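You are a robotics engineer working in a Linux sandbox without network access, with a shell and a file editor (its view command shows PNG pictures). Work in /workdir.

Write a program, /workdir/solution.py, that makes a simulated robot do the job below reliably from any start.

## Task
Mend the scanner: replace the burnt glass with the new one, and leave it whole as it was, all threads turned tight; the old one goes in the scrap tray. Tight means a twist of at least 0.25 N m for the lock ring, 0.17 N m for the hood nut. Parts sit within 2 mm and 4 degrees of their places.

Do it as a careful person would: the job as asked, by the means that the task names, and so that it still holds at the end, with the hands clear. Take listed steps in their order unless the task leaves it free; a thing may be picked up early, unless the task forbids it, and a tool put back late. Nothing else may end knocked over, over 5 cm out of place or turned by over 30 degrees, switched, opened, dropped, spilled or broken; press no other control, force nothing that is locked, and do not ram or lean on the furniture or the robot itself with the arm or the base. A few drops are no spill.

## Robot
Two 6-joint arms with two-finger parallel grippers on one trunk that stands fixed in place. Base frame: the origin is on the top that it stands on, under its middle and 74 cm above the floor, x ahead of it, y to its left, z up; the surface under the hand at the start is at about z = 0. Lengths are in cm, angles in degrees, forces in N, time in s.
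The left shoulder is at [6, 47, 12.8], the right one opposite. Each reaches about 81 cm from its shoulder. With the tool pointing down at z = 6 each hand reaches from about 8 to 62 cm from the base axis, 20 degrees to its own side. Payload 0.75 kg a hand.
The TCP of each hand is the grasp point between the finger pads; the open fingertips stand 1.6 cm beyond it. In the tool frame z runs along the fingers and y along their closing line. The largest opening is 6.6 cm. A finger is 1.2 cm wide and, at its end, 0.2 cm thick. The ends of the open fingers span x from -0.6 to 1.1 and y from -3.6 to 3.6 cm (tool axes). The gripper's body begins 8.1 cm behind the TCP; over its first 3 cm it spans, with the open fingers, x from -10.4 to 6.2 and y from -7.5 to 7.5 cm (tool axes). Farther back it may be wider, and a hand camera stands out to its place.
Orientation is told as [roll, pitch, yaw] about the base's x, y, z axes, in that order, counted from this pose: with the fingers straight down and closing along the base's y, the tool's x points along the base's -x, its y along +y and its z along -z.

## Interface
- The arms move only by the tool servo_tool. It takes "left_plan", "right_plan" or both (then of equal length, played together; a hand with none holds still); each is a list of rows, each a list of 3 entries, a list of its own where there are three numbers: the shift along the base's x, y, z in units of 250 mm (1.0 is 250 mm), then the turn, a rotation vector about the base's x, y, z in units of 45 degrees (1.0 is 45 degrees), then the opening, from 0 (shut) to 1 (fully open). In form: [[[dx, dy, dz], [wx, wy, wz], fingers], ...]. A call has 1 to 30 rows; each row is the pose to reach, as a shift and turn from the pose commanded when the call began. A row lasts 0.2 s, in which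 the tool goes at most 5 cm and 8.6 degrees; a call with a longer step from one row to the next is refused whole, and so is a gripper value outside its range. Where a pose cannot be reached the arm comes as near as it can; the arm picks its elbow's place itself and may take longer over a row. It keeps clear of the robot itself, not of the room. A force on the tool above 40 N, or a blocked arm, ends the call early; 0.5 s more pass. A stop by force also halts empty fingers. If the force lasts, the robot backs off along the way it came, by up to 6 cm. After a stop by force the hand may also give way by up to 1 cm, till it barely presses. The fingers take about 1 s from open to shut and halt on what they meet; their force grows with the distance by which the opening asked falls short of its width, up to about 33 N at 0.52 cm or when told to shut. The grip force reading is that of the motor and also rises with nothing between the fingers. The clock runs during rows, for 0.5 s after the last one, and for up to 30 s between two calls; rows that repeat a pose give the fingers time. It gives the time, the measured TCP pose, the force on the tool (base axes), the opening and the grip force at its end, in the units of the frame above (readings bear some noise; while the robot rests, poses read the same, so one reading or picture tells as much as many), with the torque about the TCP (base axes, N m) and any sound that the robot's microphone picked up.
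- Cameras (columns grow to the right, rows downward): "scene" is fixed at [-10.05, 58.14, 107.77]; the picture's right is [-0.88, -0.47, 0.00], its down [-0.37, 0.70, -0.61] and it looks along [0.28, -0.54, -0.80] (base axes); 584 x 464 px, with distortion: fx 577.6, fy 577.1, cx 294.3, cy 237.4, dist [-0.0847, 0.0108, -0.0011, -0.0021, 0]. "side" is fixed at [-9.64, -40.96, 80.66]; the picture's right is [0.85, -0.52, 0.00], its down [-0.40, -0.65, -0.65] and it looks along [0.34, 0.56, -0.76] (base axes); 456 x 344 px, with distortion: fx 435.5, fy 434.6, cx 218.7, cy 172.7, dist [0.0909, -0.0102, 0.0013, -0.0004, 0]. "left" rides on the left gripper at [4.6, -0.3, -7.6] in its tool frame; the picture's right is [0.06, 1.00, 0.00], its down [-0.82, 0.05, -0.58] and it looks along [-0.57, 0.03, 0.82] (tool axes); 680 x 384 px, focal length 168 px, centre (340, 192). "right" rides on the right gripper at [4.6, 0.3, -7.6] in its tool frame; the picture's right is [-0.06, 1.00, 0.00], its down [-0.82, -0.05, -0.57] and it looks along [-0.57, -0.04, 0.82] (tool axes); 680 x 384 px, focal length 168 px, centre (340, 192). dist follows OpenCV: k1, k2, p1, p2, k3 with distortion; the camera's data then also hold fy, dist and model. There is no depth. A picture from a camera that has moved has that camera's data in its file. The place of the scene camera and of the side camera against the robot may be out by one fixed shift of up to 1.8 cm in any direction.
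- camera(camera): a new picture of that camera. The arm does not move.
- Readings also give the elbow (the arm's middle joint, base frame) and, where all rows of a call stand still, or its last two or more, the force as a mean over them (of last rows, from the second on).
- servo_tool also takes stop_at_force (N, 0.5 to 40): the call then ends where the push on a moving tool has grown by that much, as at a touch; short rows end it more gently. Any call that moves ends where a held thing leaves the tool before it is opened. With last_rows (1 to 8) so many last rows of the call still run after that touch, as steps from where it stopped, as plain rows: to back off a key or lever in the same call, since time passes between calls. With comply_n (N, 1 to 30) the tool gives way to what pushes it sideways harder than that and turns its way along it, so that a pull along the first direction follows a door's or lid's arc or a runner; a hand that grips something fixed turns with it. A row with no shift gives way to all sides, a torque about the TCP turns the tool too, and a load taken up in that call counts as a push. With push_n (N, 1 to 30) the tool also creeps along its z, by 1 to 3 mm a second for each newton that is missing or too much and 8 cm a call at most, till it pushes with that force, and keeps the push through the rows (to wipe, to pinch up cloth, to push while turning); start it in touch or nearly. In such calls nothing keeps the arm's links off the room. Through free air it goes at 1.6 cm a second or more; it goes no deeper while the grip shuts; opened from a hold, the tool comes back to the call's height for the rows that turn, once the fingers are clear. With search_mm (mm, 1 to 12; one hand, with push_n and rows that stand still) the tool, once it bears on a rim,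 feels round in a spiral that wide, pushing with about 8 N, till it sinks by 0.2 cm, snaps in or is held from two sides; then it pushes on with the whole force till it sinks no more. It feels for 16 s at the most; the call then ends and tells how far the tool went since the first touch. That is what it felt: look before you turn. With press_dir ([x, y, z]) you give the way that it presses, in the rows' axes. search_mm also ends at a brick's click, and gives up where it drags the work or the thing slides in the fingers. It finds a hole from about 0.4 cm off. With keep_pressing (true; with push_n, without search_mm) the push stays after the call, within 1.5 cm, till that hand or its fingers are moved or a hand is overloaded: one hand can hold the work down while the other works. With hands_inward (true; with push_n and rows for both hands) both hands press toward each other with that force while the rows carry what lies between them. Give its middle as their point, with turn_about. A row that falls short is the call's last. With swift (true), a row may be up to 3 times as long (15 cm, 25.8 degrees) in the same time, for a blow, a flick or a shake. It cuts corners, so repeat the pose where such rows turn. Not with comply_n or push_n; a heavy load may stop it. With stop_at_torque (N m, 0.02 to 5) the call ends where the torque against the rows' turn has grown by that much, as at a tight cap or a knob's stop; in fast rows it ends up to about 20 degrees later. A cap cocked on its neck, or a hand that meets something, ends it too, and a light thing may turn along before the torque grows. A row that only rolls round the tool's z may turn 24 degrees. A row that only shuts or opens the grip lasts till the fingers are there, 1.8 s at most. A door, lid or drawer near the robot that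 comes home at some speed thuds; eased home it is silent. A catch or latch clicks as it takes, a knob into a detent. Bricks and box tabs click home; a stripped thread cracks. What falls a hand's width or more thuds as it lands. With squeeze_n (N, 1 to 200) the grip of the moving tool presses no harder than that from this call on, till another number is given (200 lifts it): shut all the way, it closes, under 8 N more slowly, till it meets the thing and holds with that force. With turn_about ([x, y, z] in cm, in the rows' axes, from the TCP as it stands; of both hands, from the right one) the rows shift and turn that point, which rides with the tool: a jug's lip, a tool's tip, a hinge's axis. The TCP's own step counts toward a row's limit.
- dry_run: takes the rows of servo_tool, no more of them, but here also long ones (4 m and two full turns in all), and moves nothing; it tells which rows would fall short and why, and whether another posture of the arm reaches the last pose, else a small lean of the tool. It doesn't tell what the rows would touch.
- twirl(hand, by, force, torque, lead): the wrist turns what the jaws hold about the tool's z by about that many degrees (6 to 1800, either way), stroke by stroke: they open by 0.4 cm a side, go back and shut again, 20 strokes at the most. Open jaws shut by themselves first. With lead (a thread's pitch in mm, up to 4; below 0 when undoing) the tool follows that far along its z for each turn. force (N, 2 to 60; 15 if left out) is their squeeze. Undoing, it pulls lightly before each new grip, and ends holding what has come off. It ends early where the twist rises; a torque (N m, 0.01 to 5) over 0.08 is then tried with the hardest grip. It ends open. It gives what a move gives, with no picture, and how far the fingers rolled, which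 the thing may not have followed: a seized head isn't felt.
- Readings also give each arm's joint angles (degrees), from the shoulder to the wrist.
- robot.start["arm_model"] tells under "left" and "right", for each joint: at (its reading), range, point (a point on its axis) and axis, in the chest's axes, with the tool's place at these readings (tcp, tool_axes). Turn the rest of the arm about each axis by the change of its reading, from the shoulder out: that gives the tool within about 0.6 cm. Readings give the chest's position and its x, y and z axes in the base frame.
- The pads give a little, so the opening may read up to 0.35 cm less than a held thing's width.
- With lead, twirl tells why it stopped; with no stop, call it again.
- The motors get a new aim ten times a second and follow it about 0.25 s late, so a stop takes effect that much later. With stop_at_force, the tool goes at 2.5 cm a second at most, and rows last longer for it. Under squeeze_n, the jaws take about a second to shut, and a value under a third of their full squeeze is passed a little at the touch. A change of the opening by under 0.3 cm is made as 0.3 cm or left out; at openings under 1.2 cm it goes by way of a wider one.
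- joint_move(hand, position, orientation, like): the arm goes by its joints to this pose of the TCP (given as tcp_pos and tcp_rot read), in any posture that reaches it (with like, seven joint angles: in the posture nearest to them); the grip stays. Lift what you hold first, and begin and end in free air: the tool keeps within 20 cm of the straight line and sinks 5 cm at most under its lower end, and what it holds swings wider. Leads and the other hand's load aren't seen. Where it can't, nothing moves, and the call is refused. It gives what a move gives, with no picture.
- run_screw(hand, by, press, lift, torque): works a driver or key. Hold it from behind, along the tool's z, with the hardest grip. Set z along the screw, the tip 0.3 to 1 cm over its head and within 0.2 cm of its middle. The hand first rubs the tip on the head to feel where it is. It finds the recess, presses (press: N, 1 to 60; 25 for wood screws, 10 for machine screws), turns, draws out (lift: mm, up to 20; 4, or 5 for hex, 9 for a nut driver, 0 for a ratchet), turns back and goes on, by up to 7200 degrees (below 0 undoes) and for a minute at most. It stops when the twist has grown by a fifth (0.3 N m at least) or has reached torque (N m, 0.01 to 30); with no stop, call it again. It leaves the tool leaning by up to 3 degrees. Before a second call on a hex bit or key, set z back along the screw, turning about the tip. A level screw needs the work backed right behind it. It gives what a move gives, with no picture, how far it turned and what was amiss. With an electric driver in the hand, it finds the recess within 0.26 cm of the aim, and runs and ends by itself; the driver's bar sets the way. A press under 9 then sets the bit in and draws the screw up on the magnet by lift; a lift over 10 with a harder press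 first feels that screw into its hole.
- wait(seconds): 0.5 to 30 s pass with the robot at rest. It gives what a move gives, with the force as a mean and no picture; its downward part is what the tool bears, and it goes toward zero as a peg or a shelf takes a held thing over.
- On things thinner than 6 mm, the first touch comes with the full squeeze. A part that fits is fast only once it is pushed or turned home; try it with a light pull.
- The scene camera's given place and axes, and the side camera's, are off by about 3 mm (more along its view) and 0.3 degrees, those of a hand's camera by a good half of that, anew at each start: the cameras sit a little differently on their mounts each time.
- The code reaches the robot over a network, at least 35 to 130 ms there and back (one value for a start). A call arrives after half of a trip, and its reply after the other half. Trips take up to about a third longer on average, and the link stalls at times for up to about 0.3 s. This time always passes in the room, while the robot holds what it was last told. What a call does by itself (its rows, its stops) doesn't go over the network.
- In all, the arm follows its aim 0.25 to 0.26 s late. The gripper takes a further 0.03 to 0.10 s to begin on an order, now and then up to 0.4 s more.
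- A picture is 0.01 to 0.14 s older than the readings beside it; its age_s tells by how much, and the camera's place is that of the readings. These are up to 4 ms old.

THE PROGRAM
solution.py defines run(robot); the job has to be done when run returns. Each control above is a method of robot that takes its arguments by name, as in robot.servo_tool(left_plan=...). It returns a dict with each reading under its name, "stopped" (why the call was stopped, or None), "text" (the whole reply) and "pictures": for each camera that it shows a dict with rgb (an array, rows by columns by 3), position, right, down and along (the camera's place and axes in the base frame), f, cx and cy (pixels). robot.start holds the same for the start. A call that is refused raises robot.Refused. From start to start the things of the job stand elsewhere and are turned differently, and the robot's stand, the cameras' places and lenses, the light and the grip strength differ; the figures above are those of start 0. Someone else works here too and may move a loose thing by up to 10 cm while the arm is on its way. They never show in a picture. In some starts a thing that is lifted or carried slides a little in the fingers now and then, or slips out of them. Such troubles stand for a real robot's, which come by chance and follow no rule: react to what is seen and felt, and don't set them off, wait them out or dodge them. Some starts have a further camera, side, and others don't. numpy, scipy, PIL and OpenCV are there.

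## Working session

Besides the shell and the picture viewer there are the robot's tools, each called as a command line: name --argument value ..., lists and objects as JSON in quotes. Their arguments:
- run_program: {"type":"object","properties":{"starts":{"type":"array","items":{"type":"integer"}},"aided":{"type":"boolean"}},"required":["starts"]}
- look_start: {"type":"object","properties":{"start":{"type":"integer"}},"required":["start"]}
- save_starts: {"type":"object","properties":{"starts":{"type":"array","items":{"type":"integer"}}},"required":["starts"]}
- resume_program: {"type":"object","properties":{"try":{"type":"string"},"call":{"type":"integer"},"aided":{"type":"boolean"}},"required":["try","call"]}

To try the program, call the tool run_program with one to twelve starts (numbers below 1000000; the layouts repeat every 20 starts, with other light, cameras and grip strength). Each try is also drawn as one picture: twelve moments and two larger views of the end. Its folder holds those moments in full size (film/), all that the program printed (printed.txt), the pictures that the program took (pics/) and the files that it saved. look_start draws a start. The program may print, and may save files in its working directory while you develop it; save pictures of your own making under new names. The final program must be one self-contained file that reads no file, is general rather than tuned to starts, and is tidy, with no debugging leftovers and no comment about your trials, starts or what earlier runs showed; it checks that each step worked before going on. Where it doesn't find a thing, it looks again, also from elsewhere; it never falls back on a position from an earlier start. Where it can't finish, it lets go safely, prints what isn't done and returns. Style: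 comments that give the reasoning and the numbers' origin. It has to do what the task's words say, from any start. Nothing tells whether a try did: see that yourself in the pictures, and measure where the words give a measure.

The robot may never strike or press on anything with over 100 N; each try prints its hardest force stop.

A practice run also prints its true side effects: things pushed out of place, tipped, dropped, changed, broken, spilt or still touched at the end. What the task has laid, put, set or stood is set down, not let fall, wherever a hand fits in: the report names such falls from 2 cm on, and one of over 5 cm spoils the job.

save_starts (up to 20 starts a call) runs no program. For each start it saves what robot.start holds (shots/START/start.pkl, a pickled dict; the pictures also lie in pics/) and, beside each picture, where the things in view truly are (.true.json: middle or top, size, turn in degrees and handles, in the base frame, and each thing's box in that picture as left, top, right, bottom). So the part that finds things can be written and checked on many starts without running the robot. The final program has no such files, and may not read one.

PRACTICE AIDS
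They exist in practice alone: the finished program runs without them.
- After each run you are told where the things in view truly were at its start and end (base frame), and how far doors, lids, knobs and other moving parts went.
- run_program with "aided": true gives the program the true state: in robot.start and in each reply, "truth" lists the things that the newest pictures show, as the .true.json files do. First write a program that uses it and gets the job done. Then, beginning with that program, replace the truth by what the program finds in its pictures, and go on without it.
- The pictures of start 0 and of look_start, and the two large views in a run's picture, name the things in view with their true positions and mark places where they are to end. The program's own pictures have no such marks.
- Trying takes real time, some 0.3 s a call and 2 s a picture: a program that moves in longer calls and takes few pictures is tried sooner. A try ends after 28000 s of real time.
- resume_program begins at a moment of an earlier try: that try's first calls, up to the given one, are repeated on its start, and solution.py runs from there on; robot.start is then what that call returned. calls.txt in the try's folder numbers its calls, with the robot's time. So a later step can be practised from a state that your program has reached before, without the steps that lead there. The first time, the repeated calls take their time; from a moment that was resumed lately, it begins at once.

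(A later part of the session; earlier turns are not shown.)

View /workdir/tmp/seal049.png

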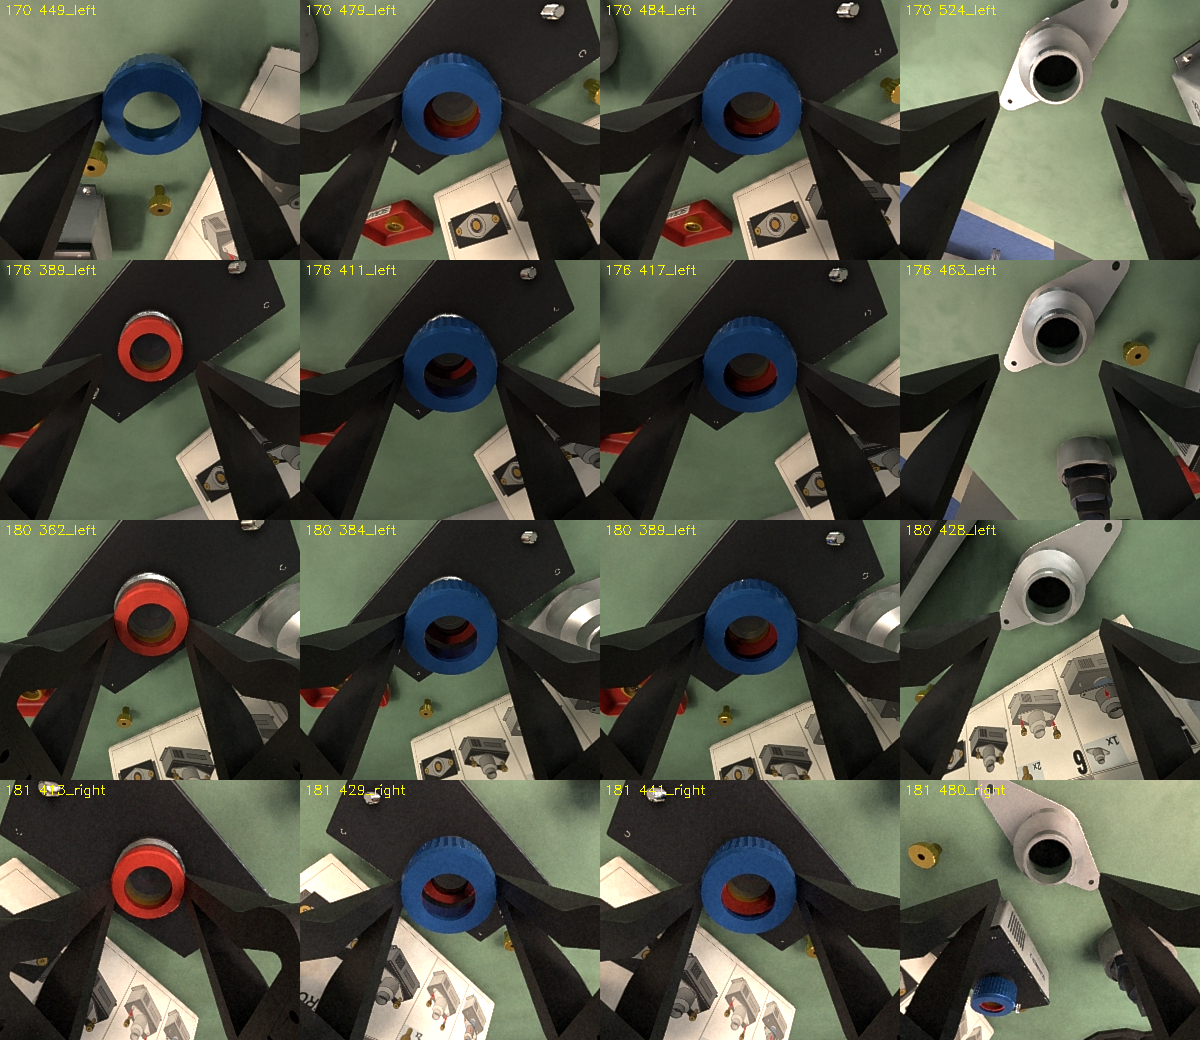

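```bash
cd /workdir; for s in 171 173 177; do echo == $s; grep -n -v -E "servo_tool$|camera$|dry_run$" runs/049_start$s/calls.txt | cut -c1-160 | head; ls runs/049_start$s/pics | grep png | tr '\n' ' '; echo; done
```

```text
== 171
000_left.png 000_right.png 000_scene.png 000_side.png 001_left.png 003_right.png 008_scene.png 009_scene.png 010_side.png 013_left.png 016_left.png 019_left.png 082_left.png 091_left.png 102_left.png 110_left.png 177_left.png 187_left.png 196_left.png 203_left.png 209_left.png 215_left.png 224_left.png 229_left.png 260_left.png 267_left.png 274_left.png 279_left.png 284_left.png 291_left.png 302_left.png 308_left.png 314_left.png 322_left.png 330_left.png 340_right.png 344_right.png 348_right.png 351_right.png 356_right.png 361_right.png 364_right.png 366_right.png 368_right.png 370_right.png 372_right.png 378_right.png 380_right.png 389_right.png 397_left.png 399_left.png 403_left.png 407_left.png 411_left.png 416_left.png 419_left.png 425_left.png 427_left.png 433_left.png 441_left.png 443_left.png 448_left.png 452_left.png 458_left.png 460_left.png 464_left.png 471_left.png 475_left.png 483_left.png 487_left.png 526_left.png 528_left.png 532_left.png 536_left.png 539_left.png 553_left.png 562_left.png 570_left.png 573_left.png 580_left.png 583_left.png 587_left.png 596_left.png 603_left.png 608_left.png 669_left.png 671_left.png 675_left.png 679_left.png 682_left.png 687_left.png 743_right.png 
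== 173
1:1 1.4 s joint_move
212:212 376.9 s wait
000_left.png 000_right.png 000_scene.png 000_side.png 002_left.png 004_right.png 010_scene.png 011_scene.png 012_side.png 015_left.png 018_left.png 021_left.png 085_left.png 091_left.png 099_left.png 103_right.png 106_right.png 108_right.png 164_right.png 170_right.png 180_right.png 184_left.png 193_left.png 201_left.png 209_left.png 213_left.png 245_left.png 256_left.png 260_left.png 263_left.png 265_left.png 268_left.png 271_left.png 273_left.png 292_left.png 295_left.png 312_left.png 319_left.png 331_left.png 334_left.png 343_left.png 350_left.png 361_left.png 368_right.png 375_right.png 381_right.png 392_right.png 396_left.png 398_left.png 404_left.png 408_left.png 415_left.png 421_left.png 424_left.png 429_left.png 431_left.png 440_left.png 443_left.png 446_left.png 452_left.png 455_left.png 460_left.png 463_left.png 473_left.png 476_left.png 480_left.png 489_left.png 497_left.png 535_left.png 537_left.png 542_left.png 549_left.png 554_left.png 561_left.png 569_left.png 572_left.png 575_right.png 577_right.png 583_right.png 586_right.png 592_right.png 597_right.png 654_left.png 658_left.png 669_left.png 672_left.png 675_left.png 678_left.png 683_left.png 686_left.png 695_left.png 700_left.png 716_left.png 719_left.png 722_left.png 725_left.png 731_left.png 733_left.png 737_left.png 741_left.png 750_left.png 752_left.png 755_left.png 759_left.png 762_left.png 769_left.png 775_left.png 832_right.png 
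== 177
435:435 695.8 s wait
000_left.png 000_right.png 000_scene.png 000_side.png 001_left.png 003_right.png 009_scene.png 010_scene.png 011_side.png 013_left.png 016_left.png 019_left.png 084_left.png 088_left.png 098_left.png 101_left.png 159_left.png 165_left.png 175_left.png 179_left.png 185_left.png 190_left.png 200_left.png 203_left.png 245_left.png 249_left.png 256_left.png 258_left.png 263_left.png 269_left.png 281_left.png 285_left.png 290_left.png 293_left.png 304_left.png 310_right.png 312_right.png 314_right.png 317_right.png 324_right.png 326_right.png 328_right.png 339_right.png 346_left.png 349_left.png 353_left.png 359_left.png 363_left.png 369_left.png 372_left.png 375_left.png 377_left.png 381_left.png 384_left.png 389_left.png 394_left.png 397_left.png 400_left.png 403_left.png 409_left.png 411_left.png 418_left.png 424_left.png 429_left.png 471_left.png 473_left.png 482_left.png 488_left.png 495_left.png 498_left.png 501_left.png 504_left.png 508_left.png 510_left.png 518_left.png 521_left.png 528_left.png 537_left.png 545_left.png 548_left.png 551_left.png 553_left.png 557_left.png 560_left.png 567_left.png 573_left.png 578_left.png 583_left.png 642_left.png 645_left.png 650_left.png 653_left.png 658_left.png 663_left.png 718_scene.png 
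```

View /workdir/runs/049_start173/film.png

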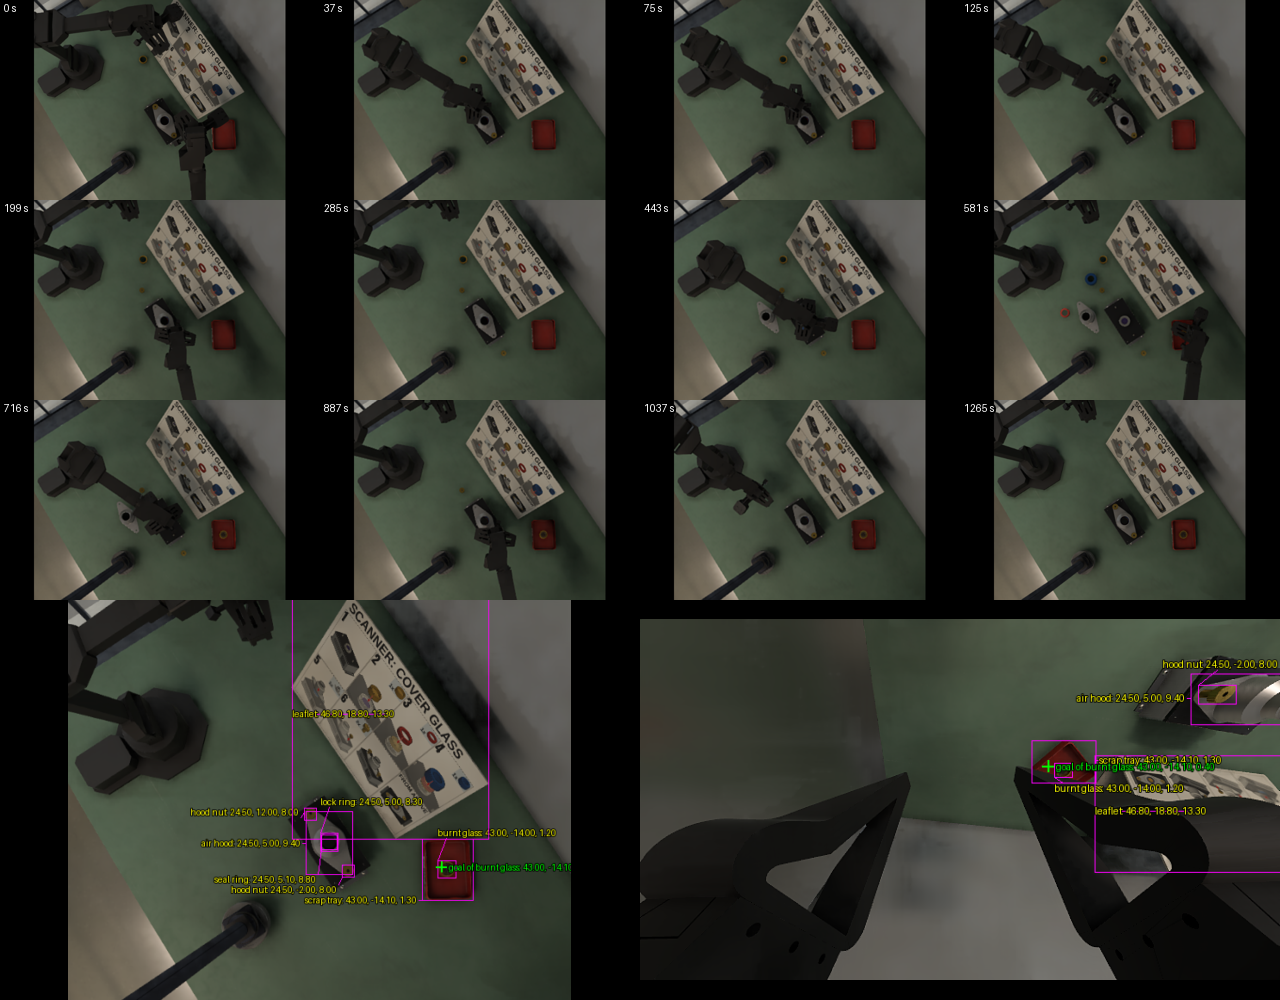

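```bash
cd /workdir; python3 - <<'E'
import cv2,numpy as np
sel=[(173,['201_left','209_left','213_left','245_left','256_left','260_left']),(173,['263_left','268_left','273_left','292_left','295_left','312_left']),(173,['654_left','658_left','669_left','675_left','683_left','695_left']),(177,['471_left','473_left','482_left','488_left','498_left','510_left']),(171,['330_left','351_right','356_right','361_right','366_right','378_right'])]
rows=[]
for s,fs in sel:
    r=[]
    for f in fs:
        im=cv2.imread(f'runs/049_start{s}/pics/{f}.png')[20:330,170:510]
        im=cv2.resize(np.clip(im.astype(float)*1.6,0,255).astype(np.uint8),None,fx=.7,fy=.7,interpolation=cv2.INTER_AREA)
        cv2.putText(im,f'{s} {f}',(4,14),0,0.45,(0,255,255),1);r.append(im)
    rows.append(np.hstack(r))
cv2.imwrite('tmp/slips049.png',np.vstack(rows))
E
```

```text
(no output)
```

View /workdir/tmp/slips049.png

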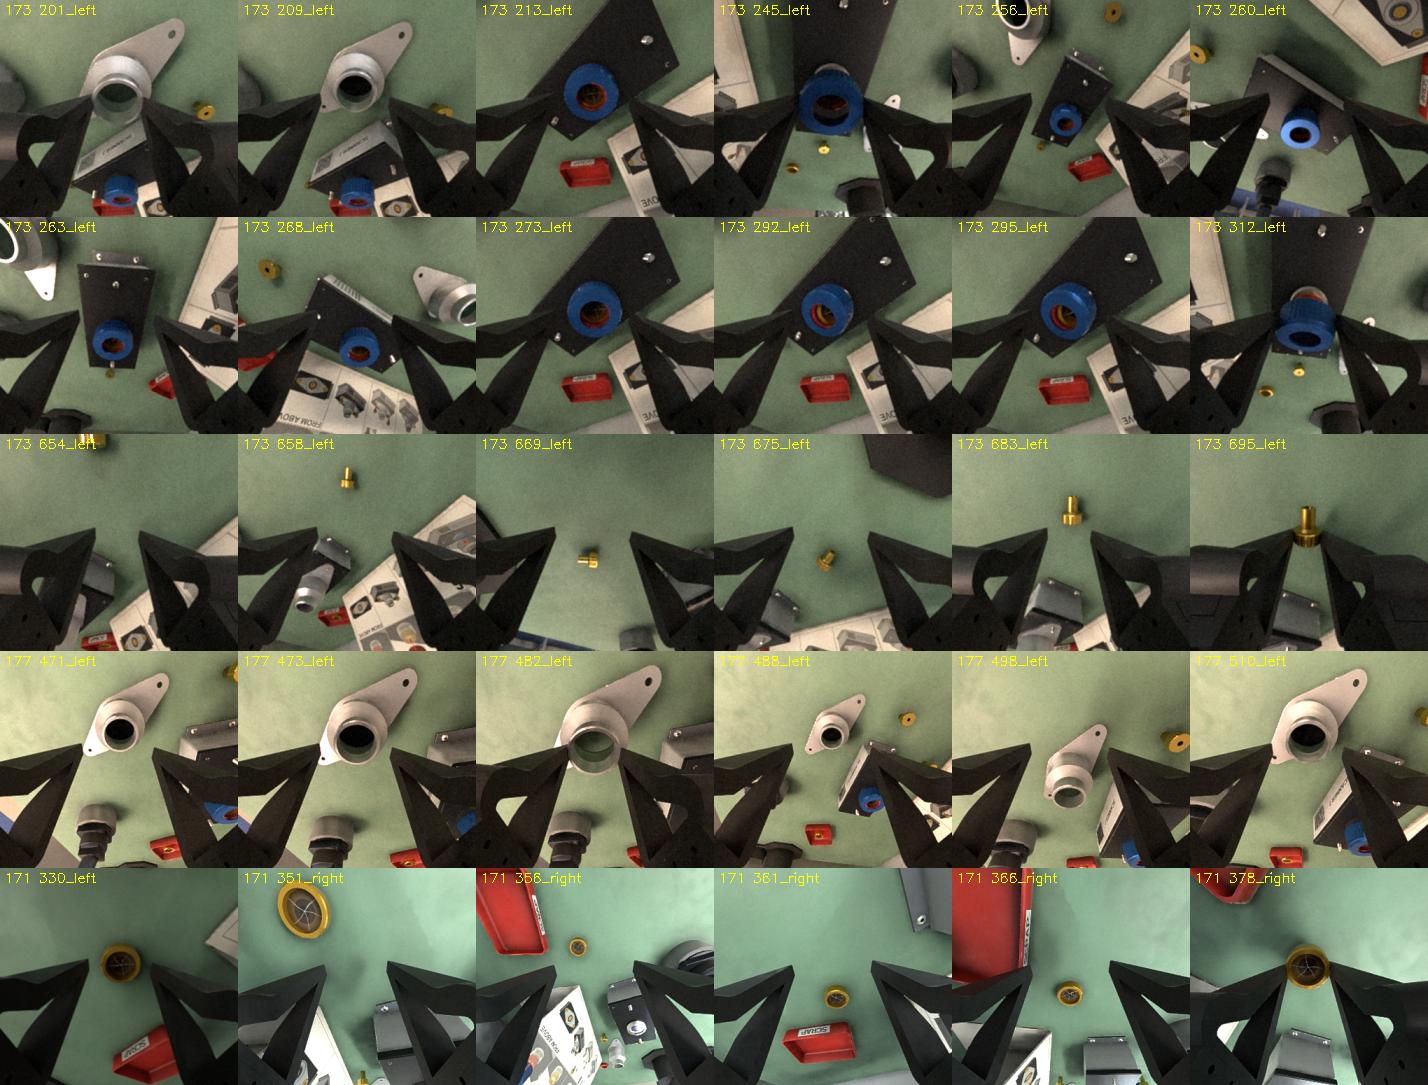

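```bash
cd /workdir; cmp solution.py runs/049_start181/solution.py && echo same; grep -n -E "^(import|from) " solution.py; grep -n "print(" solution.py; grep -n -i -E "#.*(trial|earlier run|start [0-9]|practice|aided|truth)|open\(|np\.load|imread" solution.py; echo checked
```

```text
same
16:from contextlib import suppress
17:from copy import copy
18:from itertools import product
19:from operator import itemgetter
21:import cv2
22:import numpy as np
23:from scipy.spatial import ConvexHull
24:from scipy.spatial.transform import Rotation
2123:            print(f"Setback: {trouble}")
2152:        print("Not done: " + "; ".join(step[0] for step in steps))
2154:        print("The scanner is mended.")
checked
```

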